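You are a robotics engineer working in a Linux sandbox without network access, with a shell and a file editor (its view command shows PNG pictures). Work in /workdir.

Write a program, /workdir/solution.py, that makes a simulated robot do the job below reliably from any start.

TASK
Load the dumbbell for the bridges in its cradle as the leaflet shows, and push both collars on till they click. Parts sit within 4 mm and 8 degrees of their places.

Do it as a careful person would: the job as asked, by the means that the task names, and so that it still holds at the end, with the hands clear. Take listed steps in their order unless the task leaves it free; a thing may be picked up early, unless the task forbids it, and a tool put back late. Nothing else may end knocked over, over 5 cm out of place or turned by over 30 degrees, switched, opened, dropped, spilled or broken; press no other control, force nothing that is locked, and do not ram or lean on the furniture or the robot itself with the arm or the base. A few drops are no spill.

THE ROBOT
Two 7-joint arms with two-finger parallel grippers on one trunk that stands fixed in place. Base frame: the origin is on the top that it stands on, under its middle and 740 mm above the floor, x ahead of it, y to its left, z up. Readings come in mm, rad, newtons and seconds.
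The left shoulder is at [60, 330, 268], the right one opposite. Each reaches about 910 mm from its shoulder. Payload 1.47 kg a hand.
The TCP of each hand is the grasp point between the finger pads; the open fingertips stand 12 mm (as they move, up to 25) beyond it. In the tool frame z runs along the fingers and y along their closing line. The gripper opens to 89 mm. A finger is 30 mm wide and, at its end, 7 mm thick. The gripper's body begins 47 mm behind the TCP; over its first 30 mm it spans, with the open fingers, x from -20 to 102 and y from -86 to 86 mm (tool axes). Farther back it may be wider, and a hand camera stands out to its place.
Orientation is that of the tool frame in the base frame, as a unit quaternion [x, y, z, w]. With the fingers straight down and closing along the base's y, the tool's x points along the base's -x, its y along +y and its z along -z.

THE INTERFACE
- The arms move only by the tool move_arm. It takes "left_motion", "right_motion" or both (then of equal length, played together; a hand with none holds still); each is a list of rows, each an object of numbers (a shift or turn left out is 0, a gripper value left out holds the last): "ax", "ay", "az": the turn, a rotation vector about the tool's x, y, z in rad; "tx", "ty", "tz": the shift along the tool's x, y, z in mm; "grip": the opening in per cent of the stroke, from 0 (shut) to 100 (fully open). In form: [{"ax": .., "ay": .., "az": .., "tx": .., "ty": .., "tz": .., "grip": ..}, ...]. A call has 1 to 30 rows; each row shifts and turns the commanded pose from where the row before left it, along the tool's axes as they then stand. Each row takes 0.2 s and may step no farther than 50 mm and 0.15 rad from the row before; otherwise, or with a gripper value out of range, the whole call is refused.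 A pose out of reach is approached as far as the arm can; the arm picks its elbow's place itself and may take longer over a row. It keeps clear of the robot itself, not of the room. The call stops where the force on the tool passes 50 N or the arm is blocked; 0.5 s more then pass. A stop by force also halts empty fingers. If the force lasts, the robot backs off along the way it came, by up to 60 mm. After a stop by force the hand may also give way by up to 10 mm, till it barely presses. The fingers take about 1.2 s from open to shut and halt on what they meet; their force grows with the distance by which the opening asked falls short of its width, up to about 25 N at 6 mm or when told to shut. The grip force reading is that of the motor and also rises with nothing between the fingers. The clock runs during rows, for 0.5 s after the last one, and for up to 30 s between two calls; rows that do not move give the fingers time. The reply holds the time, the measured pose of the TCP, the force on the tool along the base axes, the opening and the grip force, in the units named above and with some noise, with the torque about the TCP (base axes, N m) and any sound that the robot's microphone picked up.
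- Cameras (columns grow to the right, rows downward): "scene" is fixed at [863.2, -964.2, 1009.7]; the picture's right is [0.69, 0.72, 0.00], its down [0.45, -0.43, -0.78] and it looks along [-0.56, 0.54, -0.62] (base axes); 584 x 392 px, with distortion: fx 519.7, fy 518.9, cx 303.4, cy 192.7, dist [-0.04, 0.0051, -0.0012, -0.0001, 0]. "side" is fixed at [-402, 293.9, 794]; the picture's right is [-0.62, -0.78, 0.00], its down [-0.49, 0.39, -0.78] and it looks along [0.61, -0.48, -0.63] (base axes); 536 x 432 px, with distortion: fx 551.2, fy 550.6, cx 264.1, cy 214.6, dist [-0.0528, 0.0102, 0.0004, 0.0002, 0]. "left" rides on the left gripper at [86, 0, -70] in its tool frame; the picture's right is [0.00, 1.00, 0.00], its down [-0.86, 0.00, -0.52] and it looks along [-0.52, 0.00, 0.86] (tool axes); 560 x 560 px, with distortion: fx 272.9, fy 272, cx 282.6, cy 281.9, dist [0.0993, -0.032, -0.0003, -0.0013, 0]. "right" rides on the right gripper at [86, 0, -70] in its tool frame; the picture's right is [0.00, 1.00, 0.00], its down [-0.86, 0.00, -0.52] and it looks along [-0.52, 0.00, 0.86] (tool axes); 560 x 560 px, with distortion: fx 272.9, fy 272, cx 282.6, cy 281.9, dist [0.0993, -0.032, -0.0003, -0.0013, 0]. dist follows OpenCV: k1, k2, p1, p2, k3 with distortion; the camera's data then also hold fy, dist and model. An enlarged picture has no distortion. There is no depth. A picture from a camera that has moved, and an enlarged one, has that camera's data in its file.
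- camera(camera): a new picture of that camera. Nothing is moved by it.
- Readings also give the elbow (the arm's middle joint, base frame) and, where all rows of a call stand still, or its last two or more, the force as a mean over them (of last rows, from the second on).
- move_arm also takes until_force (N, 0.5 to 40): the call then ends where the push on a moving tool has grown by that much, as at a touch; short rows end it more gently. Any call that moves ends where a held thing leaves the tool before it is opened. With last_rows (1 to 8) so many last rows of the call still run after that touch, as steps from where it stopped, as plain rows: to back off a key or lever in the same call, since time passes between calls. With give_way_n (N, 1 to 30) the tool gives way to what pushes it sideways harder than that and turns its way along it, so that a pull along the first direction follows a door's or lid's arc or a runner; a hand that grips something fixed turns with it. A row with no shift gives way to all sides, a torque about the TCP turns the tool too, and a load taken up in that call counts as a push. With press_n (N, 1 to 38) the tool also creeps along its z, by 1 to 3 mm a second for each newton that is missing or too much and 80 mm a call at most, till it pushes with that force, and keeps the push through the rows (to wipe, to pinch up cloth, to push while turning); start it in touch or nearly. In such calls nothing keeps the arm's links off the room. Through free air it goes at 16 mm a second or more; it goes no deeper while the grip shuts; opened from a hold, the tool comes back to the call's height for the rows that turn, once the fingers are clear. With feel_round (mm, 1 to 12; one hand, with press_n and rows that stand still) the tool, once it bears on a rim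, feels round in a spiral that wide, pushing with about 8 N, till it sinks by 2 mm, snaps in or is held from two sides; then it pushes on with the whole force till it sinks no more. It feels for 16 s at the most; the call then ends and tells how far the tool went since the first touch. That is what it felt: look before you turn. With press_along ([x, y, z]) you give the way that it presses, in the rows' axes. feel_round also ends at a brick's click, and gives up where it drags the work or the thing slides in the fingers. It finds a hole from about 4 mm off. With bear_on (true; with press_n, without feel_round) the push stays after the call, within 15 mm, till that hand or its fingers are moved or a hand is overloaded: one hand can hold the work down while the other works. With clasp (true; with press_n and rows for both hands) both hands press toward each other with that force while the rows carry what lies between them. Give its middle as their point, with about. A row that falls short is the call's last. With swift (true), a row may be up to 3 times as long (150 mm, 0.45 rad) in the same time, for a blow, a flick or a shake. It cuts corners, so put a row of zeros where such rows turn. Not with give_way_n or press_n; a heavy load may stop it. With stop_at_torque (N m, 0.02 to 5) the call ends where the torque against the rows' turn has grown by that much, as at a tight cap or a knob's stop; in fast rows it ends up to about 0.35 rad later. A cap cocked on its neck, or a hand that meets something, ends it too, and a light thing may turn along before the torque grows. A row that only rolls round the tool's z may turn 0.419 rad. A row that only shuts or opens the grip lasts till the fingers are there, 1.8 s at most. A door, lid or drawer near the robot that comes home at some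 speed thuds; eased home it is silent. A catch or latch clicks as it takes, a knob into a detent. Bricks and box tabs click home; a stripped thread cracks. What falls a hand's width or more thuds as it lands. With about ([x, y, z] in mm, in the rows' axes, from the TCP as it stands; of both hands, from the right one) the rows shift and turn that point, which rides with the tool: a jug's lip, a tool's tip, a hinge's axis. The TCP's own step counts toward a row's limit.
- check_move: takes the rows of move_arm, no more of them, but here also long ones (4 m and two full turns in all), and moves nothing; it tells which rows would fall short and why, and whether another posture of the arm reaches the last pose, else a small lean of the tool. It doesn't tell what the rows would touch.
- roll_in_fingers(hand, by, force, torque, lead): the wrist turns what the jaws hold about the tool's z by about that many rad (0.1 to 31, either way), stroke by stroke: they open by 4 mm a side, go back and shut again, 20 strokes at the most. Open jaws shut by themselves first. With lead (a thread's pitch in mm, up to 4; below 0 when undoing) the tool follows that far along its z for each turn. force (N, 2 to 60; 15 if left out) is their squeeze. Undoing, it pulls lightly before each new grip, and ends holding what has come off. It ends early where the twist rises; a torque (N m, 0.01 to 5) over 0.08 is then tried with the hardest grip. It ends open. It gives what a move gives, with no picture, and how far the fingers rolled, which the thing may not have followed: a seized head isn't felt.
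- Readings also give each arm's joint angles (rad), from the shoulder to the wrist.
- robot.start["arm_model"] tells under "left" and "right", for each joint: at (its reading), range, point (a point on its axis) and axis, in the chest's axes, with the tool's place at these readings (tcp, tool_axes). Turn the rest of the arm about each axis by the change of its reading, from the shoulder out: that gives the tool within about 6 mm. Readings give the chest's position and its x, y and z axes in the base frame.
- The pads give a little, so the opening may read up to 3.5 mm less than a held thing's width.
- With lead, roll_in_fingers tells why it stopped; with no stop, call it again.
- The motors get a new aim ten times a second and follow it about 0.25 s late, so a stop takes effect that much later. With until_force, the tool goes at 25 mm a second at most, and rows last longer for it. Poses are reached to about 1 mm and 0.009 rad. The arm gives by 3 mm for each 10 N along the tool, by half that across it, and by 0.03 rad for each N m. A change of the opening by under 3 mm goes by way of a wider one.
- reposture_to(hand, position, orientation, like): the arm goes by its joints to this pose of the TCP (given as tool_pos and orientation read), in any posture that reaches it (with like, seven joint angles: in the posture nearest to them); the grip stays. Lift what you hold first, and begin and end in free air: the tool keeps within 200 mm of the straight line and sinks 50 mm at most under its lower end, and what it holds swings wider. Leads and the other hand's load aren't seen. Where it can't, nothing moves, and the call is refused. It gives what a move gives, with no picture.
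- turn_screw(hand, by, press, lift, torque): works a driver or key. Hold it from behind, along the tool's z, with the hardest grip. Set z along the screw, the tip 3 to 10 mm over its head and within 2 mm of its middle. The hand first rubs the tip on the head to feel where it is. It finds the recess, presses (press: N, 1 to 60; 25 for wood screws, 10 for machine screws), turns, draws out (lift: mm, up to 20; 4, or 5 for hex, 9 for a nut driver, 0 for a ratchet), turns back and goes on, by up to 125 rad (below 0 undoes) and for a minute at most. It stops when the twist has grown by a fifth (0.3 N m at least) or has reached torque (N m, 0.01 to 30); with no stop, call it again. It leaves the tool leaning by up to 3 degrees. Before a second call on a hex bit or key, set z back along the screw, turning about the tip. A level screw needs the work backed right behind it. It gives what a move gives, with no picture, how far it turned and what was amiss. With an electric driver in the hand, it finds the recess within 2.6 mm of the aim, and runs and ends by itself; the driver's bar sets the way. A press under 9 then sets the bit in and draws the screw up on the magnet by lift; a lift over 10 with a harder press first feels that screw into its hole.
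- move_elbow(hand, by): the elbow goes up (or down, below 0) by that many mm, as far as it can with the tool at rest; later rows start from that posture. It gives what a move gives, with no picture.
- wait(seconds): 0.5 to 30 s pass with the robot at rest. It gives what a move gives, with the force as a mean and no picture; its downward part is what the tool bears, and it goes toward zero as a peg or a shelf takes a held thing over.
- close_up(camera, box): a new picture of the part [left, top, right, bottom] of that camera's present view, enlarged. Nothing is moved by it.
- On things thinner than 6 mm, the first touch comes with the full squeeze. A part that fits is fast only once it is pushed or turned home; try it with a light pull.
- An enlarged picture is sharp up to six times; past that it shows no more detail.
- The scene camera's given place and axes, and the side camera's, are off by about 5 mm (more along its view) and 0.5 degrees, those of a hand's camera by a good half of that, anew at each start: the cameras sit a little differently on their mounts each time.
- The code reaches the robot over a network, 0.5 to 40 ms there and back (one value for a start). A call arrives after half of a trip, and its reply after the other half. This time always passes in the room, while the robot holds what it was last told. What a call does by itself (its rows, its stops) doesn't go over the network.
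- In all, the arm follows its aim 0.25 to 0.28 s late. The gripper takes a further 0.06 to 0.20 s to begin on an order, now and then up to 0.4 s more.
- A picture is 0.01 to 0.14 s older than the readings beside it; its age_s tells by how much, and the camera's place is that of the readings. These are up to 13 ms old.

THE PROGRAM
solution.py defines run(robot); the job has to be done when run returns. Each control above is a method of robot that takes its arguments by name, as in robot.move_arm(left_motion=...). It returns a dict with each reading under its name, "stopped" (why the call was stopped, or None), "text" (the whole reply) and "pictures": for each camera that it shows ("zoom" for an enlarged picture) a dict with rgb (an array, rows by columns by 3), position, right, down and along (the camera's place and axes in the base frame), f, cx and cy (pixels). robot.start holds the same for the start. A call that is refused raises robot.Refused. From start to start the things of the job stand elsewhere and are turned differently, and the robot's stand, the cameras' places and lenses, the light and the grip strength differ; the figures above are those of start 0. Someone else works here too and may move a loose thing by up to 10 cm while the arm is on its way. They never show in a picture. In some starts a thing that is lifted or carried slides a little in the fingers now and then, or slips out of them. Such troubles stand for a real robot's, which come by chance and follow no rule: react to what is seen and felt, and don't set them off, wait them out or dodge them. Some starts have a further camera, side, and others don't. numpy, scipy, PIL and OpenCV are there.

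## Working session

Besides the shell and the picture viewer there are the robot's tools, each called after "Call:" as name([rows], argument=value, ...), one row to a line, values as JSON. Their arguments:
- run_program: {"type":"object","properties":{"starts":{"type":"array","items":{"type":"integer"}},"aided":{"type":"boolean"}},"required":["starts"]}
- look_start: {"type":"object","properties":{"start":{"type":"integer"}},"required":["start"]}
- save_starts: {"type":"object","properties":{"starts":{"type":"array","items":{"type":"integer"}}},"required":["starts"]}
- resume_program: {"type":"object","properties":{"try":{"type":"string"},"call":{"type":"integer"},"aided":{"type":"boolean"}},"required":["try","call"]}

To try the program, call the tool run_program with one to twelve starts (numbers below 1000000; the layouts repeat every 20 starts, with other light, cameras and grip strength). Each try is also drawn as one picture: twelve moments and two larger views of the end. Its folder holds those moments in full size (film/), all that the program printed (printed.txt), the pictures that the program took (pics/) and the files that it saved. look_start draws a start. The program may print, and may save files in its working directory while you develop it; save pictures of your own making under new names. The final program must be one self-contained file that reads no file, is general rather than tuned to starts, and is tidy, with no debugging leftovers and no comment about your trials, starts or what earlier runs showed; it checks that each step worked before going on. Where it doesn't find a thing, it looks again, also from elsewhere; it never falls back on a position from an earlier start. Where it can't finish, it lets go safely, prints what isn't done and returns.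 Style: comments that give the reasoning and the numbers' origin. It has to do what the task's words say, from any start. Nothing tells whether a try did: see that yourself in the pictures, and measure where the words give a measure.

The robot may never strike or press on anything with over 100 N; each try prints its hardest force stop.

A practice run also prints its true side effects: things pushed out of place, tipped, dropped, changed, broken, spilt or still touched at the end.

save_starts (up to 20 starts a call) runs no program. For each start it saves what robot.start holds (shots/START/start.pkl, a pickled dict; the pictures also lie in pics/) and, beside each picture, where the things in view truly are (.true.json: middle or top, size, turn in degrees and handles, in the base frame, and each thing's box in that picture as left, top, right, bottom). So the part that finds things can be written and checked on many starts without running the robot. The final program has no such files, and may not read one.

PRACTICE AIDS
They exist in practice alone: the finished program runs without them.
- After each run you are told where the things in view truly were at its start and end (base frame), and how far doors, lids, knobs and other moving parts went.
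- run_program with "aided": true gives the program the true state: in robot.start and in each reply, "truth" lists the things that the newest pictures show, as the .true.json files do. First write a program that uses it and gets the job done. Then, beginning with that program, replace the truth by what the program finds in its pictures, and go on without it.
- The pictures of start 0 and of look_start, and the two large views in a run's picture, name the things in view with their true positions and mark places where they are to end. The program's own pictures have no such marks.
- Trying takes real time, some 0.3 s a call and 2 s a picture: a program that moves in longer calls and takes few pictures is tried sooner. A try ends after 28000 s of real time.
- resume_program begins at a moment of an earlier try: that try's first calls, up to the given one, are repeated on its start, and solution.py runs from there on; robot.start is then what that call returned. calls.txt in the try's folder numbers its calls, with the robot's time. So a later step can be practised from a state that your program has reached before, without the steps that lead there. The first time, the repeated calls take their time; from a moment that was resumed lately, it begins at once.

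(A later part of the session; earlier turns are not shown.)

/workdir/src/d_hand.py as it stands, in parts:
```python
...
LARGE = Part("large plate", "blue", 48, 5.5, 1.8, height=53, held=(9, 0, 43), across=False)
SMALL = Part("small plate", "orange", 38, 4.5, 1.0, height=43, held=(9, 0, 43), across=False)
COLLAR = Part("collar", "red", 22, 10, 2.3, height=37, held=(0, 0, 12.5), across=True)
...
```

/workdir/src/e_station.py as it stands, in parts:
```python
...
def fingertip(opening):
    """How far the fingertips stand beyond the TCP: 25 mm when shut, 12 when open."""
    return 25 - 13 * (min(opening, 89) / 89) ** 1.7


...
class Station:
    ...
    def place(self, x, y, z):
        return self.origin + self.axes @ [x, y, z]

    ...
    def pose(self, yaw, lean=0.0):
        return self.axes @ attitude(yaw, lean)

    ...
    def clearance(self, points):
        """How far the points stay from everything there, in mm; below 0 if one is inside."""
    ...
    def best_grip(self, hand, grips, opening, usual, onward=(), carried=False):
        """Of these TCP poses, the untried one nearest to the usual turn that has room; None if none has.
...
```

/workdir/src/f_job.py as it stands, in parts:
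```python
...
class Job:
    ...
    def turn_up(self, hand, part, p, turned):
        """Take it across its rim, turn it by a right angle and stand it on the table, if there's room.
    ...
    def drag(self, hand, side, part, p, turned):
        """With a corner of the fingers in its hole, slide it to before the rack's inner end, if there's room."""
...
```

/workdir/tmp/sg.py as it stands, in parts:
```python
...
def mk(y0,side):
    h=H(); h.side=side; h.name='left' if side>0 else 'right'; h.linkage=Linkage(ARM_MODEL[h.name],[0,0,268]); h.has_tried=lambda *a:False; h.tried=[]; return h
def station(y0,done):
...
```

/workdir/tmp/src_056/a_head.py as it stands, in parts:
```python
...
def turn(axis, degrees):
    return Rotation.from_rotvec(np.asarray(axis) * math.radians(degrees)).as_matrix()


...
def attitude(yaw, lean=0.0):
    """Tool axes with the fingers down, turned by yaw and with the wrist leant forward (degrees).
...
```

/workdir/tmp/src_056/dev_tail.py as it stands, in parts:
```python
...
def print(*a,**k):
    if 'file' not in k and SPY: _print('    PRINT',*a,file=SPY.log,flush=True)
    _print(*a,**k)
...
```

```bash
cd /workdir && grep -v -E 'close_up|wait' runs/060_start509/log.txt | cut -c1-230 | head -150
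```

```text
1 537s repo l [234.8, 140.1, 208.6] F [0.5, -0.1, 0.2] M [-0.04, -0.03, -0.05] w 33.9 q [-0.16 -0.7   0.69  2.53  0.52  1.51  0.99] W343  
2 538s repo l [301.2, 199.2, 260.0] F [-0.4, -0.3, -0.1] M [0.0, 0.01, 0.01] w 33.9 q [-0.25 -0.68  0.53  2.42  0.35  1.51  0.09] W347  
5 542s repo l [235.1, 104.8, 200.3] F [-0.2, 0.4, 0.4] M [-0.05, 0.01, 0.03] w 33.9 q [-0.03 -0.71  0.72  2.56  0.55  1.36 -1.22] W355  
8 546s repo l [270.2, 140.6, 200.1] F [-0.7, -0.3, -0.2] M [-0.03, 0.01, 0.0] w 33.9 q [-0.13 -0.66  0.68  2.55  0.48  1.34  0.25] W349  
11 550s repo l [235.8, 175.3, 199.9] F [0.2, -0.7, 0.3] M [0.0, 0.0, 0.03] w 33.9 q [-0.14 -0.89  0.63  2.67  0.53  1.47  1.7 ] W342  
    FIT locate v3 [104.27 136.85   9.44] moved [ 1.53 -0.94  1.44] axis [0.02 0.   1.  ] share 0.97 [('lock', [104.0, 136.0, 10.0], 91.0, 180)]
14 558s move l [235.8, 175.3, 199.8] F [0.4, -0.1, -0.2] M [0.02, -0.01, 0.02] w 53.9 q [-0.14 -0.89  0.63  2.67  0.53  1.47  1.7 ] W342  
15 reposture_to REFUSED it found no way there; nothing moved
    PRINT x: the arm cannot get there
16 559s move l [235.7, 175.3, 199.8] F [0.4, -0.4, -0.9] M [-0.03, -0.07, 0.0] w 63.7 q [-0.14 -0.89  0.63  2.67  0.53  1.47  1.7 ] W342  
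17 559s move l [235.7, 175.3, 199.8] F [0.6, 0.9, -0.3] M [0.0, 0.01, -0.03] w 63.7 q [-0.14 -0.89  0.63  2.67  0.53  1.47  1.7 ] W342  
18 562s repo l [301.0, 199.5, 260.3] F [0.9, -0.2, 0.5] M [0.01, 0.0, 0.01] w 63.7 q [-0.25 -0.67  0.54  2.42  0.35  1.51  0.1 ] W346  
21 566s repo l [235.6, 105.7, 199.9] F [0.0, -0.2, 0.1] M [0.05, -0.03, 0.01] w 63.7 q [-0.04 -0.7   0.73  2.55  0.54  1.36 -1.22] W354  
24 570s repo l [270.4, 140.9, 199.9] F [0.9, 0.7, -0.6] M [0.02, -0.01, -0.03] w 63.7 q [-0.13 -0.66  0.67  2.55  0.47  1.34  0.25] W350  
27 573s repo l [236.2, 175.3, 200.4] F [0.1, -0.4, 0.5] M [0.02, -0.01, 0.02] w 63.7 q [-0.14 -0.89  0.63  2.67  0.52  1.47  1.7 ] W342  
    FIT locate v7 [104.13 136.94   9.18] moved [ 0.42 -1.17  1.18] axis [0.03 0.01 1.  ] share 0.97 [('lock', [104.0, 136.0, 10.0], 91.0, 180)]
30 581s move l [236.2, 175.3, 200.3] F [0.6, 0.0, -0.2] M [-0.01, 0.01, -0.01] w 54.2 q [-0.14 -0.89  0.63  2.67  0.52  1.47  1.7 ] W342  
31 583s repo l [183.8, 149.1, 146.9] F [0.3, -0.8, 0.4] M [-0.03, -0.01, 0.04] w 54.2 q [-0.04 -0.79  0.81  2.72  0.59  1.42  0.82] W345  
32 584s repo l [132.5, 122.2, 95.0] F [-1.1, -0.1, 0.1] M [0.01, -0.02, -0.03] w 54.2 q [ 0.42 -0.36  0.61  2.74  0.44  1.17  0.15] W373  
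    FIT confirm v8 [105.79 135.3   10.56] moved [ 1.66 -1.64  0.  ] axis [0.03 0.   1.  ] share 0.99 [('lock', [104.0, 136.0, 10.0], 91.0, 180)]
35 586s move l [120.2, 128.4, 62.9] F [-0.6, -0.3, -0.7] M [0.02, -0.04, -0.02] w 54.2 q [ 0.44 -0.29  0.65  2.81  0.48  1.04  0.16] W359  
36 588s move l [111.1, 133.7, 41.7] F [-0.2, 0.0, 0.2] M [-0.06, -0.01, 0.01] w 54.2 q [ 0.45 -0.23  0.67  2.85  0.5   0.93  0.16] W349 stopped in row 6 (left hand): UNTIL; the commanded pose now lies on the row's line, as far alo
    PRINT x: the fingers met something on their way in
37 589s move l [111.1, 133.8, 41.7] F [-0.6, 0.0, 0.3] M [-0.07, -0.04, -0.02] w 63.8 q [ 0.45 -0.23  0.67  2.85  0.5   0.93  0.15] W350  
38 591s move l [146.5, 114.4, 122.4] F [-1.3, 0.8, -0.1] M [-0.01, 0.04, -0.04] w 63.8 q [ 0.41 -0.38  0.57  2.67  0.41  1.26  0.16] W379  
39 593s repo l [224.0, 157.2, 191.3] F [0.2, 0.5, -0.1] M [-0.01, 0.0, 0.03] w 63.8 q [-0.12 -0.71  0.72  2.58  0.46  1.49 -0.  ] W344  
40 594s repo l [300.5, 199.0, 259.2] F [0.5, 0.7, 0.1] M [0.05, -0.03, -0.01] w 63.8 q [-0.26 -0.68  0.55  2.43  0.36  1.51  0.09] W343  
43 599s repo l [235.1, 106.5, 200.1] F [0.5, 0.1, -0.7] M [-0.01, 0.0, 0.0] w 63.8 q [-0.03 -0.71  0.72  2.56  0.54  1.36 -1.22] W354  
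46 603s repo l [270.3, 141.4, 200.6] F [0.2, 0.1, 0.0] M [-0.03, 0.01, 0.03] w 63.8 q [-0.13 -0.67  0.68  2.55  0.47  1.34  0.24] W349  
49 606s repo l [235.8, 176.6, 199.9] F [0.0, -1.1, -0.9] M [0.0, 0.01, 0.01] w 63.8 q [-0.14 -0.9   0.63  2.67  0.52  1.46  1.7 ] W342  
    FIT locate v12 [104.08 136.82   9.11] moved [0.24 1.32 1.11] axis [0.03 0.01 1.  ] share 0.97 [('lock', [104.0, 136.0, 10.0], 91.0, 180)]
52 617s repo l [268.5, 253.3, 250.1] F [0.8, -0.7, -0.3] M [0.0, 0.01, -0.01] w 63.8 q [-0.28 -0.85  0.42  2.57  0.31  1.56  0.71] W338  
53 619s repo l [301.5, 329.4, 299.9] F [0.3, 0.7, 0.6] M [0.03, -0.02, -0.04] w 63.8 q [-0.42 -0.71  0.3   2.38  0.16  1.62 -0.22] W334  
      changed [('leaflet', 671, -50, 133, 90, 0)]
54 620s repo r [285.2, -154.2, 246.7] F [-1.1, 0.2, -0.1] M [0.01, 0.0, -0.02] w 32.3 q [ 0.58 -0.53  0.    2.46  0.1   1.36  0.56] W334  
55 622s repo r [270.0, -8.9, 234.0] F [0.0, 0.4, 0.0] M [-0.02, 0.0, 0.03] w 32.3 q [ 0.89 -0.21  0.02  2.23  0.15  1.23  0.85] W334  
56 624s repo r [255.6, 136.0, 220.2] F [-0.4, 0.3, 0.2] M [-0.04, 0.0, 0.01] w 32.3 q [1.08 0.18 0.03 1.83 0.16 1.21 1.05] W334  
57 629s move r [255.5, 136.5, 220.0] F [0.1, -0.2, -0.5] M [-0.03, 0.0, -0.02] w 8.0 q [1.08 0.18 0.03 1.83 0.16 1.21 1.05] W334  
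58 630s repo r [188.9, 147.7, 166.0] F [0.1, 0.2, -0.2] M [0.01, -0.07, 0.01] w 8.0 q [1.12 0.32 0.13 1.78 0.13 1.27 0.75] W334  
59 reposture_to REFUSED it found no way there; nothing moved
60 631s move r [188.8, 147.7, 165.9] F [-0.8, 1.0, -0.3] M [-0.04, -0.02, -0.01] w 17.9 q [1.12 0.32 0.13 1.79 0.13 1.27 0.76] W334  
61 633s move r [209.6, 161.8, 252.3] F [0.2, 0.1, -2.0] M [-0.02, 0.0, 0.01] w 17.9 q [1.1  0.34 0.13 1.51 0.12 1.53 0.77] W334  
62 634s repo r [232.3, 46.4, 254.9] F [-2.0, -0.2, 0.3] M [0.06, 0.04, -0.05] w 17.9 q [ 0.99 -0.03  0.07  1.98  0.13  1.41  0.7 ] W334  
63 636s repo r [254.6, -68.4, 256.4] F [0.0, 1.1, 0.6] M [0.01, -0.01, 0.0] w 17.9 q [ 0.88 -0.34 -0.02  2.28  0.1   1.41  0.62] W334  
64 638s repo r [276.5, -184.8, 258.1] F [-0.1, -0.8, -0.3] M [0.05, 0.02, -0.01] w 17.9 q [ 0.55 -0.59 -0.01  2.46  0.06  1.46  0.43] W334  
65 639s repo r [298.6, -299.9, 259.9] F [-1.0, -0.3, -0.5] M [0.0, 0.0, -0.02] w 17.9 q [ 0.11 -0.68 -0.01  2.51  0.02  1.49  0.1 ] W334  
    PRINT x: the arm cannot get there
66 640s move l [301.4, 329.3, 299.8] F [0.8, 0.0, -0.4] M [0.01, 0.03, -0.01] w 74.2 q [-0.42 -0.71  0.3   2.39  0.16  1.62 -0.21] W334  
67 641s move l [301.4, 329.3, 299.8] F [-0.5, -0.5, -0.7] M [0.01, 0.0, -0.01] w 74.2 q [-0.42 -0.71  0.3   2.39  0.16  1.62 -0.21] W334  
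68 642s repo l [300.3, 198.8, 260.0] F [-0.1, 0.2, 0.7] M [0.04, 0.0, 0.01] w 74.2 q [-0.29 -0.69  0.57  2.42  0.36  1.52  0.07] W337  
71 646s repo l [235.3, 106.0, 200.2] F [0.1, -0.9, 0.3] M [0.03, 0.03, 0.01] w 74.2 q [-0.03 -0.71  0.72  2.56  0.54  1.36 -1.22] W355  
74 649s repo l [270.1, 140.5, 199.9] F [0.4, 0.0, -0.1] M [0.0, 0.02, 0.0] w 74.2 q [-0.12 -0.66  0.68  2.55  0.47  1.34  0.24] W350  
77 653s repo l [236.2, 175.5, 200.0] F [-0.5, -0.1, 0.3] M [0.0, 0.01, 0.0] w 74.2 q [-0.14 -0.89  0.63  2.67  0.53  1.46  1.7 ] W342  
    FIT locate v16 [104.25 136.86   9.24] moved [ 1.12 -1.13  1.24] axis [0.02 0.01 1.  ] share 0.97 [('lock', [104.0, 136.0, 10.0], 91.0, 180)]
80 663s repo l [268.7, 253.2, 250.4] F [0.8, -0.6, 0.8] M [-0.04, 0.0, 0.02] w 74.2 q [-0.28 -0.84  0.42  2.57  0.31  1.56  0.71] W339  
81 665s repo l [301.2, 330.0, 300.3] F [0.7, 0.6, 0.6] M [-0.03, 0.02, 0.0] w 74.2 q [-0.42 -0.71  0.3   2.38  0.16  1.62 -0.22] W334  
      changed [('leaflet', 671, -50, 133, 90, 0)]
82 667s repo r [284.2, -154.6, 247.1] F [-0.1, -0.2, 0.5] M [-0.03, -0.02, 0.03] w 17.9 q [ 0.58 -0.53  0.    2.46  0.1   1.36  0.56] W334  
83 670s repo r [270.7, -9.8, 233.1] F [0.3, 0.3, 0.5] M [0.02, 0.05, -0.03] w 17.9 q [ 0.89 -0.21  0.02  2.23  0.15  1.23  0.85] W334  
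84 671s repo r [255.4, 135.9, 220.0] F [0.8, -0.2, 0.2] M [-0.02, -0.01, 0.01] w 17.9 q [1.07 0.18 0.04 1.83 0.16 1.21 1.05] W334  
85 675s move r [255.9, 136.3, 219.8] F [-0.4, 0.0, -0.9] M [0.0, -0.02, 0.01] w 8.2 q [1.07 0.18 0.04 1.83 0.16 1.21 1.05] W334  
86 678s repo r [193.6, 159.9, 160.5] F [-0.8, 0.0, -0.3] M [-0.01, 0.04, -0.01] w 8.2 q [ 1.2   0.49  0.04  1.55  0.14  1.48 -0.9 ] W334  
87 681s repo r [130.9, 182.9, 102.0] F [0.1, -0.2, -0.4] M [-0.05, 0.0, 0.02] w 8.2 q [ 1.25  0.91  0.16  1.08  0.1   1.81 -2.81] W334  
88 682s move r [125.0, 172.8, 88.7] F [-1.6, -0.3, 0.1] M [0.0, 0.0, 0.0] w 8.2 q [ 1.24  0.88  0.16  1.19  0.1   1.75 -2.81] W334  ['right hand out of reach, approached as far as the arm can: row 2 (row 2: the arm would meet the 
89 684s move r [121.8, 165.6, 78.7] F [-0.6, 1.0, 0.3] M [0.01, 0.01, -0.05] w 8.2 q [ 0.87  1.01  0.79  1.25 -0.31  1.74 -2.55] W334  ['right hand out of reach, approached as far as the arm can: row 3 (row 3: the arm would meet t
90 685s move r [121.8, 165.6, 78.6] F [-0.3, -0.2, 0.4] M [-0.01, 0.0, 0.0] w 18.5 q [ 0.87  1.01  0.79  1.25 -0.31  1.74 -2.55] W334  
91 686s move r [125.2, 174.2, 90.1] F [-0.4, 0.9, 0.4] M [-0.02, -0.03, 0.0] w 18.5 q [ 0.9   1.03  0.78  1.17 -0.31  1.78 -2.55] W334  ['right hand out of reach, approached as far as the arm can: row 2 (row 2: the arm would meet 
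92 688s repo r [168.4, 55.2, 132.3] F [0.3, 0.1, -1.0] M [0.01, -0.01, -0.02] w 18.5 q [ 1.19  0.31  0.03  1.92  0.12  1.45 -2.02] W334  
93 690s repo r [212.3, -63.6, 174.3] F [-0.7, -0.4, 0.4] M [-0.02, 0.01, 0.02] w 18.5 q [ 1.09 -0.15 -0.08  2.34  0.06  1.35 -1.14] W334  
94 691s repo r [255.3, -181.5, 216.9] F [-0.3, -0.6, -1.3] M [0.02, -0.02, 0.01] w 18.5 q [ 0.63 -0.55  0.01  2.54  0.02  1.41 -0.41] W334  
95 693s repo r [298.8, -300.9, 260.0] F [0.2, -0.1, -0.9] M [0.03, 0.04, 0.01] w 18.5 q [ 0.1  -0.67 -0.01  2.5   0.02  1.49  0.1 ] W334  
    PRINT x: the fingers met something on their way in
96 694s move l [301.1, 329.5, 300.3] F [0.2, -0.6, -0.1] M [-0.02, -0.01, -0.01] w 83.9 q [-0.42 -0.71  0.3   2.38  0.16  1.62 -0.22] W334  
97 694s move l [301.1, 329.6, 300.3] F [-1.0, -0.4, 0.4] M [0.01, -0.01, 0.01] w 83.9 q [-0.42 -0.71  0.3   2.38  0.16  1.62 -0.22] W334  
98 696s repo l [300.8, 199.0, 259.6] F [1.3, 0.1, -0.3] M [-0.03, 0.03, 0.02] w 83.9 q [-0.29 -0.69  0.56  2.42  0.37  1.52  0.07] W338  
101 699s repo l [235.5, 104.6, 200.6] F [-0.8, 0.3, -0.2] M [0.01, 0.01, 0.01] w 83.9 q [-0.03 -0.7   0.72  2.55  0.54  1.36 -1.22] W355  
104 703s repo l [270.1, 139.7, 199.9] F [-0.2, -0.2, -0.1] M [0.01, -0.01, 0.01] w 83.9 q [-0.12 -0.66  0.68  2.55  0.48  1.34  0.25] W350  
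107 707s repo l [235.7, 175.5, 199.6] F [-0.2, 0.1, 0.2] M [-0.02, -0.01, 0.01] w 83.9 q [-0.14 -0.89  0.63  2.67  0.52  1.46  1.71] W343  
    FIT locate v20 [104.24 136.95   9.38] moved [ 0.9  -0.41  1.38] axis [0.03 0.01 1.  ] share 0.97 [('lock', [104.0, 136.0, 10.0], 91.0, 180)]
110 716s repo l [268.8, 252.5, 250.8] F [-1.3, 0.2, 0.0] M [0.01, -0.01, -0.01] w 83.9 q [-0.27 -0.84  0.42  2.57  0.31  1.56  0.71] W339  
111 718s repo l [301.4, 330.1, 300.0] F [0.2, 0.3, 0.9] M [-0.02, -0.01, 0.01] w 83.9 q [-0.42 -0.71  0.3   2.38  0.15  1.62 -0.22] W335  
      changed [('leaflet', 671, -50, 133, 90, 0)]
112 720s repo r [283.9, -154.5, 247.1] F [0.5, -0.9, 0.2] M [-0.01, -0.02, 0.03] w 18.5 q [ 0.58 -0.53  0.    2.46  0.1   1.37  0.56] W335  
113 722s repo r [269.9, -10.0, 233.1] F [-0.7, 0.8, 0.5] M [0.01, 0.05, 0.0] w 18.5 q [ 0.89 -0.21  0.02  2.23  0.15  1.23  0.85] W335  
114 723s repo r [255.9, 135.5, 220.0] F [-0.9, 0.5, 0.2] M [-0.04, -0.02, -0.02] w 18.5 q [1.07 0.19 0.03 1.83 0.16 1.22 1.04] W335  
115 726s move r [256.2, 136.6, 220.0] F [-0.2, -0.3, 0.1] M [0.0, 0.01, 0.01] w 28.4 q [1.07 0.19 0.04 1.83 0.16 1.21 1.04] W335  
116 727s move r [256.2, 136.6, 220.0] F [0.1, -0.4, 0.4] M [0.0, 0.0, 0.01] w 28.4 q [1.07 0.19 0.04 1.83 0.16 1.21 1.04] W335  
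      changed [('leaflet', 671, -50, 133, 90, 0)]
117 730s repo r [270.1, -8.5, 233.2] F [0.4, 0.7, 0.5] M [0.01, -0.03, -0.01] w 28.4 q [ 0.95 -0.2  -0.04  2.23  0.14  1.23  0.86] W335  
118 731s repo r [284.3, -154.2, 246.6] F [1.3, 0.4, 0.0] M [-0.01, 0.05, 0.0] w 28.4 q [ 0.58 -0.54 -0.    2.46  0.1   1.36  0.55] W335  
119 732s repo r [298.7, -299.5, 259.9] F [0.9, 0.4, 0.2] M [0.02, 0.03, -0.02] w 28.4 q [ 0.11 -0.68  0.    2.51  0.02  1.48  0.11] W335  
    PRINT Not done: Trouble('the collar is where the fingers have no room')
    PRINT calls 119 maxW 379
```

View /workdir/runs/060_start509/film.png

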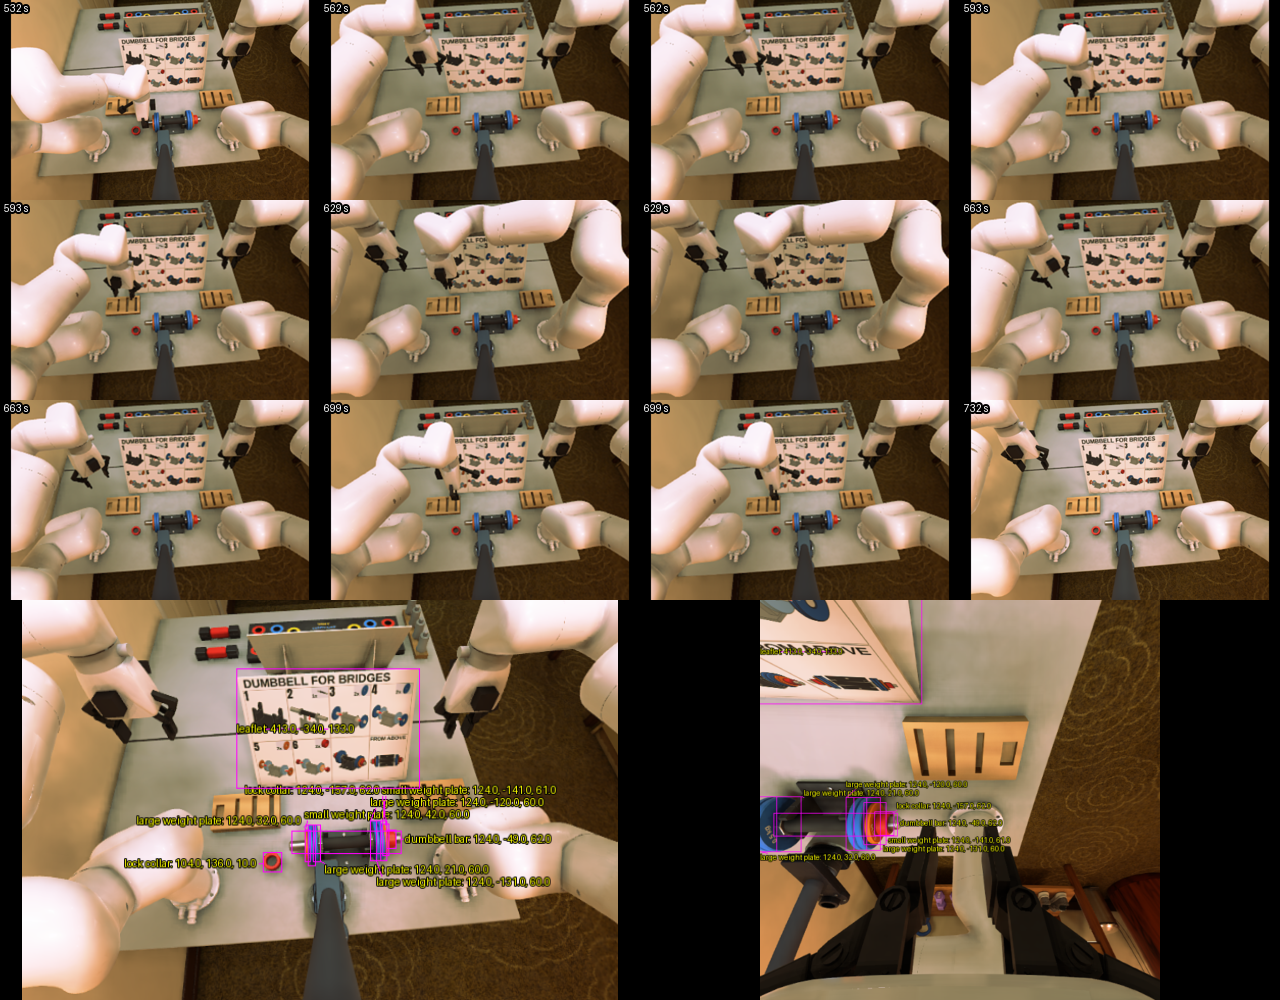

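```bash
cd /workdir && grep -E '^(88|89) ' runs/060_start509/log.txt | cut -c150-700; cat tmp/cov3.py
```

```text
of reach, approached as far as the arm can: row 2 (row 2: the arm would meet the other arm; short by 18.0 mm and 0.0 rad)']
ut of reach, approached as far as the arm can: row 3 (row 3: the arm would meet the other arm; short by 4.0 mm and 0.0 rad)']
exec(open('tmp/sg.py').read().split("if __name__=='__main__':\n  for")[0])
import multiprocessing as mp, traceback
class Done(Exception): pass
def stop(*a,**k): raise Done()
def case(a):
    y0,side,part,flat,x,y=a; part={'L':LARGE,'S':SMALL,'C':COLLAR}[part]
    k={LARGE:(2,1),SMALL:(3,2),COLLAR:(4,3)}[part]
    st=station(y0,[k,k]); h=mk(y0,side); o=mk(y0,-side); job=Job.__new__(Job); job.station=st
    h.open_to=o.open_to=stop
    p=st.place(x,side*y,part.half if flat else part.radius); R=turn(X,90) if flat else np.eye(3)
    if st.clearance(p+part.shape[0][::4]@R.T+[0,0,1.5])<-1: return '#'
    out=''
    for c,f in (('.',lambda:job.pick(h,part,p,R)),('p',lambda:job.pull_out(h,side,part,p,R)),('t',lambda:job.turn_up(h,part,p,R)),('d',lambda:job.drag(h,side,part,p,R)),
                ('P',lambda:job.pull_out(o,side,part,p,R)),('D',lambda:job.drag(o,side,part,p,R))):
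        try: f()
        except Done: return c
    return 'X'
if __name__=='__main__':
  xs=(55,30,5,-20,-45,-80); ys=(135,160,185,210)
  with mp.Pool(2) as P:
    for y0,side in ((-50,1),(-50,-1),(0,-1),(-100,-1)):
        cols=[]
        for part,flat in (('L',1),('S',1),('C',1),('L',0),('S',0),('C',0)):
            r=P.map(case,[(y0,side,part,flat,x,y) for x in xs for y in ys]); cols.append([''.join(r[i*len(ys):(i+1)*len(ys)]) for i in range(len(xs))])
        print(y0,side,'L S C flat, L S C standing; columns',ys)
        for i,x in enumerate(xs): print('%4d'%x,'  '.join(c[i] for c in cols),flush=True)
```

```bash
cd /workdir && cat tmp/sg.py | head -40; cat src/c_vision.py
```

```text
import sys,pickle; sys.path.insert(0,".")
exec(''.join(open('src/%s.py'%n).read() for n in 'a_head b_arm c_vision d_hand e_station f_job dev_model'.split()))
class H: pass
def mk(y0,side):
    h=H(); h.side=side; h.name='left' if side>0 else 'right'; h.linkage=Linkage(ARM_MODEL[h.name],[0,0,268]); h.has_tried=lambda *a:False; h.tried=[]; return h
def station(y0,done):
    st=Station(np.array([124.6,y0,0]),np.eye(3),[mk(y0,s).linkage.shoulder for s in (1,-1)])
    st.add_bar()
    for side,(gone,loaded) in zip((1,-1),done):
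        h=mk(y0,side)
        items=[(q,st.place(x,side*y,q.height)) for q,x,y in((LARGE,123,186),(LARGE,123,232),(SMALL,121,278),(COLLAR,118.5,324))]
        st.add_rack(side,items); st.stock=[i for i in st.stock if not any(i is j for j in items[:gone])]
        st.loaded+=[(q,st.on_axis(h,home)) for q,home in STEPS[:loaded]]
    return st
if __name__=='__main__':
  for y0,side,part,p,done in ((-100,-1,LARGE,(84,-244,48),[(1,1),(2,1)]),(-100,1,SMALL,(77,43,38),[(3,2),(2,2)])):
    st=station(y0,done); h=mk(y0,side); p=np.array(p,float)
    st.boxes[4]=(st.local(np.zeros(3))+(-110,-30,80),st.local(np.zeros(3))+(80,30,118))
    res=[]
    for lean in range(10,61,5):
      for ang in range(-10,91,10):   # where on the rim, from the top forward
        for depth in (10,14,20):
            R=attitude(180,lean); opening=part.width+8
            tipc=p+(part.radius-depth)*np.array([math.sin(math.radians(ang)),0,math.cos(math.radians(ang))])
            tcp=tipc-fingertip(part.width)*R[:,2]
            room=st.clearance(sweep(gripper(opening),[(tcp-80*R[:,2],R),(tcp,R),(tcp+60*X,R)]))
            cr=205-np.linalg.norm((tcp-250*R[:,2]-h.linkage.shoulder)[:2])
            res.append((round(room-max(cr-10,0),1),round(room,1),round(cr),lean,ang,depth,tcp.round()))
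    res.sort(key=lambda r:-r[0]); print(part.name); [print(r) for r in res[:8]]


# ------------------------------------------------------------------------- shapes and pictures
# A shape is a list of convex lumps, each given by its corners in the thing's own frame, in mm.
# The sizes were measured in close pictures.

def prism(corners, y0, y1):
    return np.array([[x, y, z] for x, z in corners for y in (y0, y1)], float)


def slab(half_x, y0, y1, z0, z1):
    return prism([(-half_x, z0), (half_x, z0), (half_x, z1), (-half_x, z1)], y0, y1)


def circle(radius, n=72):
    angles = np.arange(n) * 2 * math.pi / n
    return radius * np.c_[np.cos(angles), np.sin(angles)]


def disc(radius, half, bevel):
    return np.r_[prism(circle(radius), bevel - half, half - bevel),
                 prism(circle(radius - bevel), -half, half)]


CRADLE = [slab(50, -56, 56, 0, 6)]
for _y in ((41.6, 52.9), (-52.9, -41.6)):  # two uprights, each with two horns beside its notch
    CRADLE += [slab(27.7, *_y, 6, 45.8)]
    CRADLE += [prism([(s * 16.2, 45.8), (s * 27.7, 45.8), (s * 27.7, 74.2), (s * 22.2, 74.2),
                      (s * 16.2, 64.7)], *_y) for s in (1, -1)]
# The bar's dark handle. The shiny flanges at its ends mirror it, so the dark reaches to their tops.
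HANDLE = [np.r_[prism(circle(15), -48, 48), prism([(-8, 18), (8, 18)], -56, 56)]]


def darkness(rgb):
    return -np.log(rgb.mean(axis=-1) + 20)


def blueness(rgb):
    return np.log((rgb[..., 2] + 40) / (rgb[..., 0] + 40))


def redness(rgb):
    return np.log((rgb[..., 0] + 40) / (rgb[..., 1] + 40))


class View:
    """An enlarged picture (so without distortion), and where its camera truly stands.

    mount is the camera's error on its mount, in its own axes: a shift in mm, a turn in mrad.
    gain takes the colour cast out.
    """

    def __init__(self, picture, mount, gain=1.0):
        self.rgb = gain * cv2.GaussianBlur(picture["rgb"].astype(np.float32), (0, 0), 0.8)
        self.f, self.centre = picture["f"], np.array([picture["cx"], picture["cy"]])
        self.given_eye = np.array(picture["position"], float)
        self.given_axes = Rotation.from_matrix([picture[k] for k in ("right", "down", "along")]).as_matrix()
        self.remount(mount)

    def remount(self, mount):
        self.mount = mount
        self.eye = self.given_eye + mount[:3] @ self.given_axes
        self.axes = Rotation.from_rotvec(-mount[3:] / 1000).as_matrix() @ self.given_axes

    def pixels(self, points):
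        local = (points - self.eye) @ self.axes.T
        return self.centre + self.f * local[..., :2] / np.maximum(local[..., 2:], 1.0)

    def at_height(self, pixel, z):
        ray = np.r_[(np.asarray(pixel) - self.centre) / self.f, 1] @ self.axes
        return self.eye + ray * (z - self.eye[2]) / min(ray[2], -1e-6)

    def scale(self, point):
        """Pixels to a mm at that point."""
        return self.f / ((point - self.eye) @ self.axes[2])

    @staticmethod
    def sample(image, pixels):
        return ndimage.map_coordinates(image, [pixels[..., 1], pixels[..., 0]], order=1, cval=np.nan)

    def cover(self, shape, p, R, margin):
        """The pixels of a shape, and of margin mm round it."""
        image = np.zeros(self.rgb.shape[:2], np.uint8)
        if (p - self.eye) @ self.axes[2] > 80:  # else it is beside or behind the camera
            for lump in shape:
                hull = cv2.convexHull(self.pixels(p + lump @ R.T).round().astype(np.int32))
                cv2.fillConvexPoly(image, hull, 1)
                cv2.polylines(image, [hull], True, 1, max(1, round(2 * margin * self.scale(p))))
        return image > 0

    def outline(self, shape, p, R):
        """Points on a shape's silhouette, 2 mm apart (its own frame), and their outward normals."""
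        step = 2 * self.scale(p)
        corners = [self.pixels(p + lump @ R.T).astype(np.float32) for lump in shape]
        rings = [cv2.convexHull(c, returnPoints=False)[:, 0] for c in corners]
        points, normals = [], []
        for k, (lump, c, ring) in enumerate(zip(shape, corners, rings)):
            ring = np.r_[ring, ring[0]]
            sides = np.diff(c[ring], axis=0)
            ends = np.r_[0, np.cumsum(np.linalg.norm(sides, axis=1))]
            for s in np.arange(step / 2, ends[-1], step):
                i = np.searchsorted(ends, s) - 1
                part = (s - ends[i]) / (ends[i + 1] - ends[i])
                normal = np.array([sides[i, 1], -sides[i, 0]]) / (ends[i + 1] - ends[i])
                beyond = tuple(map(float, c[ring[i]] + part * sides[i] + step * normal))
                if all(cv2.pointPolygonTest(corners[m][rings[m]], beyond, False) < 0
                       for m in range(len(shape)) if m != k):
                    points.append(lump[ring[i]] * (1 - part) + lump[ring[i + 1]] * part)
                    normals.append(normal)
        return np.reshape(points, (-1, 3)), np.reshape(normals, (-1, 2))

    def edges(self, shade, pixels, normals, reach):
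        """Where the shade falls most steeply along each normal, and by how much it falls there."""
        steps = np.arange(-reach - 3, reach + 3.01, 0.5)
        profile = self.sample(shade, pixels[:, None] + normals[:, None] * steps[:, None])
        fall = np.nan_to_num(-ndimage.gaussian_filter1d(profile, 2.5, axis=1, order=1))[:, 6:-6]
        best, rows = fall.argmax(axis=1), np.arange(len(pixels))
        drop = np.nan_to_num(profile[rows, best] - profile[rows, best + 12])
        return pixels + normals * steps[best + 6][:, None], drop


def fit(views, shape, shade, p, R, doubt, reaches, mount_doubt=np.zeros(6)):
    """Move a shape till its silhouette lies on the edges in the views.

    doubt is how far the first guess may be off: a shift (mm) and a turn (degrees) in the base's
    axes; 0 holds a value fixed. mount_doubt frees the camera's mount too. reaches are the mm
    searched for an edge, round by round. Returns the pose and the share of the outline that fits.
    """
    shades = [shade(view.rgb) for view in views]
    doubt, mount = np.r_[doubt, mount_doubt], views[0].mount
    free = doubt > 0

    def placed(x):
        change = np.zeros(12)
        change[free] = x * doubt[free]
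        if free[6:].any():
            for view in views:
                view.remount(mount + change[6:])
        return p + change[:3], Rotation.from_rotvec(np.radians(change[3:6])).as_matrix() @ R

    def gaps(x, found):
        at, axes = placed(x)
        return np.concatenate([((view.pixels(at + points @ axes.T) - edge) * normals).sum(axis=1)
                               / view.scale(p) for view, points, normals, edge in found])

    x = np.zeros(free.sum())
    trust = 1.2 if free[6:].any() else 0.3  # a view's points share its pose's noise, 0.25 mm
    for reach in reaches:
        at, axes = placed(x)
        found, count = [], 0
        for view, image in zip(views, shades):
            points, normals = view.outline(shape, at, axes)
            edge, drop = view.edges(image, view.pixels(at + points @ axes.T), normals,
                                    max(2, round(reach * view.scale(p))))
            clear = drop > 0.12  # grain and soft shadows stay under this
            found.append((view, points[clear], normals[clear], edge[clear]))
            count += len(points)
        soft = max(0.3, reach / 5)  # wider gaps than this count less and less: they are other edges
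        x = least_squares(lambda x: np.r_[soft * np.arcsinh(gaps(x, found) / soft), trust * x], x).x
    near = max(0.7, 1.0 / views[0].scale(p))  # 0.7 mm, or a pixel in a far picture
    return *placed(x), (np.abs(gaps(x, found)) < near).sum() / max(count, 1)


def search(views, shades, shape, places, turns, solid=True):
    """The place and turn at which a shape stands out best; shades are high where it may be.

    A solid shape must also be so in its middle.
    """
    best = -np.inf, None, None
    cells = np.floor((places[:, :2] - places[:, :2].min(axis=0)) / 64)
    for cell in np.unique(cells, axis=0):  # the silhouette changes little within such a cell
        some = places[(cells == cell).all(axis=1)]
        for R in turns:
            scores = 0
            for view, shade in zip(views, shades):
                points, normals = view.outline(shape, some.mean(axis=0), R)
                pixels = view.pixels(some[:, None] + points[::3] @ R.T)
                across = 4 * view.scale(some[0]) * normals[::3]
                inside, outside = view.sample(shade, pixels - across), view.sample(shade, pixels + across)
                if solid:
                    inside = np.minimum(inside, view.sample(shade, view.pixels(some))[:, None])
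                scores = scores + np.clip(np.nan_to_num(inside - outside), -0.5, 0.5).mean(axis=1)
            if scores.max() > best[0]:
                best = scores.max(), some[scores.argmax()], R
    return best[1:]


def grid(middle, half_x, half_y, half_z=0, step=4):
    ticks = [np.arange(-half, half + 1, step) for half in (half_x, half_y, half_z)]
    return middle + np.stack(np.meshgrid(*ticks), axis=-1).reshape(-1, 3)
```

```bash
cd /workdir && cat > tmp/cov4.py <<'E'
exec(open('tmp/sg.py').read().split("if __name__=='__main__':\n  for")[0])
import multiprocessing as mp, traceback
class Done(Exception): pass
def stop(*a,**k): raise Done()
def lift(st,h,part,p):
    if part is LARGE: return
    width=2*part.radius; grips=[]
    for yaw in range(0,360,10):
        flat=attitude(yaw)
        for lean in (-25,-12,0,15,30,45):
            corner=np.array([-15*np.sign(lean),0,fingertip(width)])
            R=flat@turn(Y,lean)
            for hgt in (1.5,) if part is SMALL else (1.5,9):
                grips.append((p+flat@[-3*np.sign(lean),0,part.half-hgt]-R@corner,R))
    g=st.best_grip(h,grips,width+8,st.pose(180,10))
    if g is not None: raise Done()
def case(a):
    y0,side,part,flat,x,y=a; part={'L':LARGE,'S':SMALL,'C':COLLAR}[part]
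    k={LARGE:(2,1),SMALL:(3,2),COLLAR:(4,3)}[part]
    st=station(y0,[k,k]); h=mk(y0,side); o=mk(y0,-side); job=Job.__new__(Job); job.station=st
    h.open_to=o.open_to=stop
    p=st.place(x,side*y,part.half if flat else part.radius); R=turn(X,90) if flat else np.eye(3)
    if st.clearance(p+part.shape[0][::4]@R.T+[0,0,1.5])<-1: return '#'
    out=''
    for c,f in (('t',lambda:job.turn_up(h,part,p,R)),('d',lambda:job.drag(h,side,part,p,R)),('l',lambda:lift(st,h,part,p)),('D',lambda:job.drag(o,side,part,p,R))):
        try: f()
        except Done: return c
    return 'X'
if __name__=='__main__':
  xs=(55,30,5,-20,-45,-80); ys=(135,160,185,210)
  with mp.Pool(2) as P:
    for y0,side in ((-50,1),(-50,-1),(0,-1),(-100,-1)):
        cols=[]
        for part,flat in (('S',1),('C',1)):
            r=P.map(case,[(y0,side,part,flat,x,y) for x in xs for y in ys]); cols.append([''.join(r[i*len(ys):(i+1)*len(ys)]) for i in range(len(xs))])
        print(y0,side,'S C flat; columns',ys)
        for i,x in enumerate(xs): print('%4d'%x,'  '.join(c[i] for c in cols),flush=True)
E
time python tmp/cov4.py
```

```text
-50 1 S C flat; columns (135, 160, 185, 210)
  55 ####  t###
  30 dddd  tttt
   5 ddlt  tttt
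 -20 lllt  lltt
 -45 Xltt  lltt
 -80 Xttt  lttt
-50 -1 S C flat; columns (135, 160, 185, 210)
  55 ####  t###
  30 dddX  tttt
   5 XDX#  lDlt
 -20 XXX#  XXl#
 -45 XX##  lXX#
 -80 ll##  lll#
0 -1 S C flat; columns (135, 160, 185, 210)
  55 ####  t###
  30 dddd  tttt
   5 lllt  lttt
 -20 Xllt  lllt
 -45 llll  lltt
 -80 llll  lttl
-100 -1 S C flat; columns (135, 160, 185, 210)
  55 ####  t###
  30 XXX#  dttt
   5 X###  XX##
 -20 X###  X###
 -45 ####  X###
 -80 ####  X###
real	3m12.001s
user	5m55.243s
sys	0m0.301s
```

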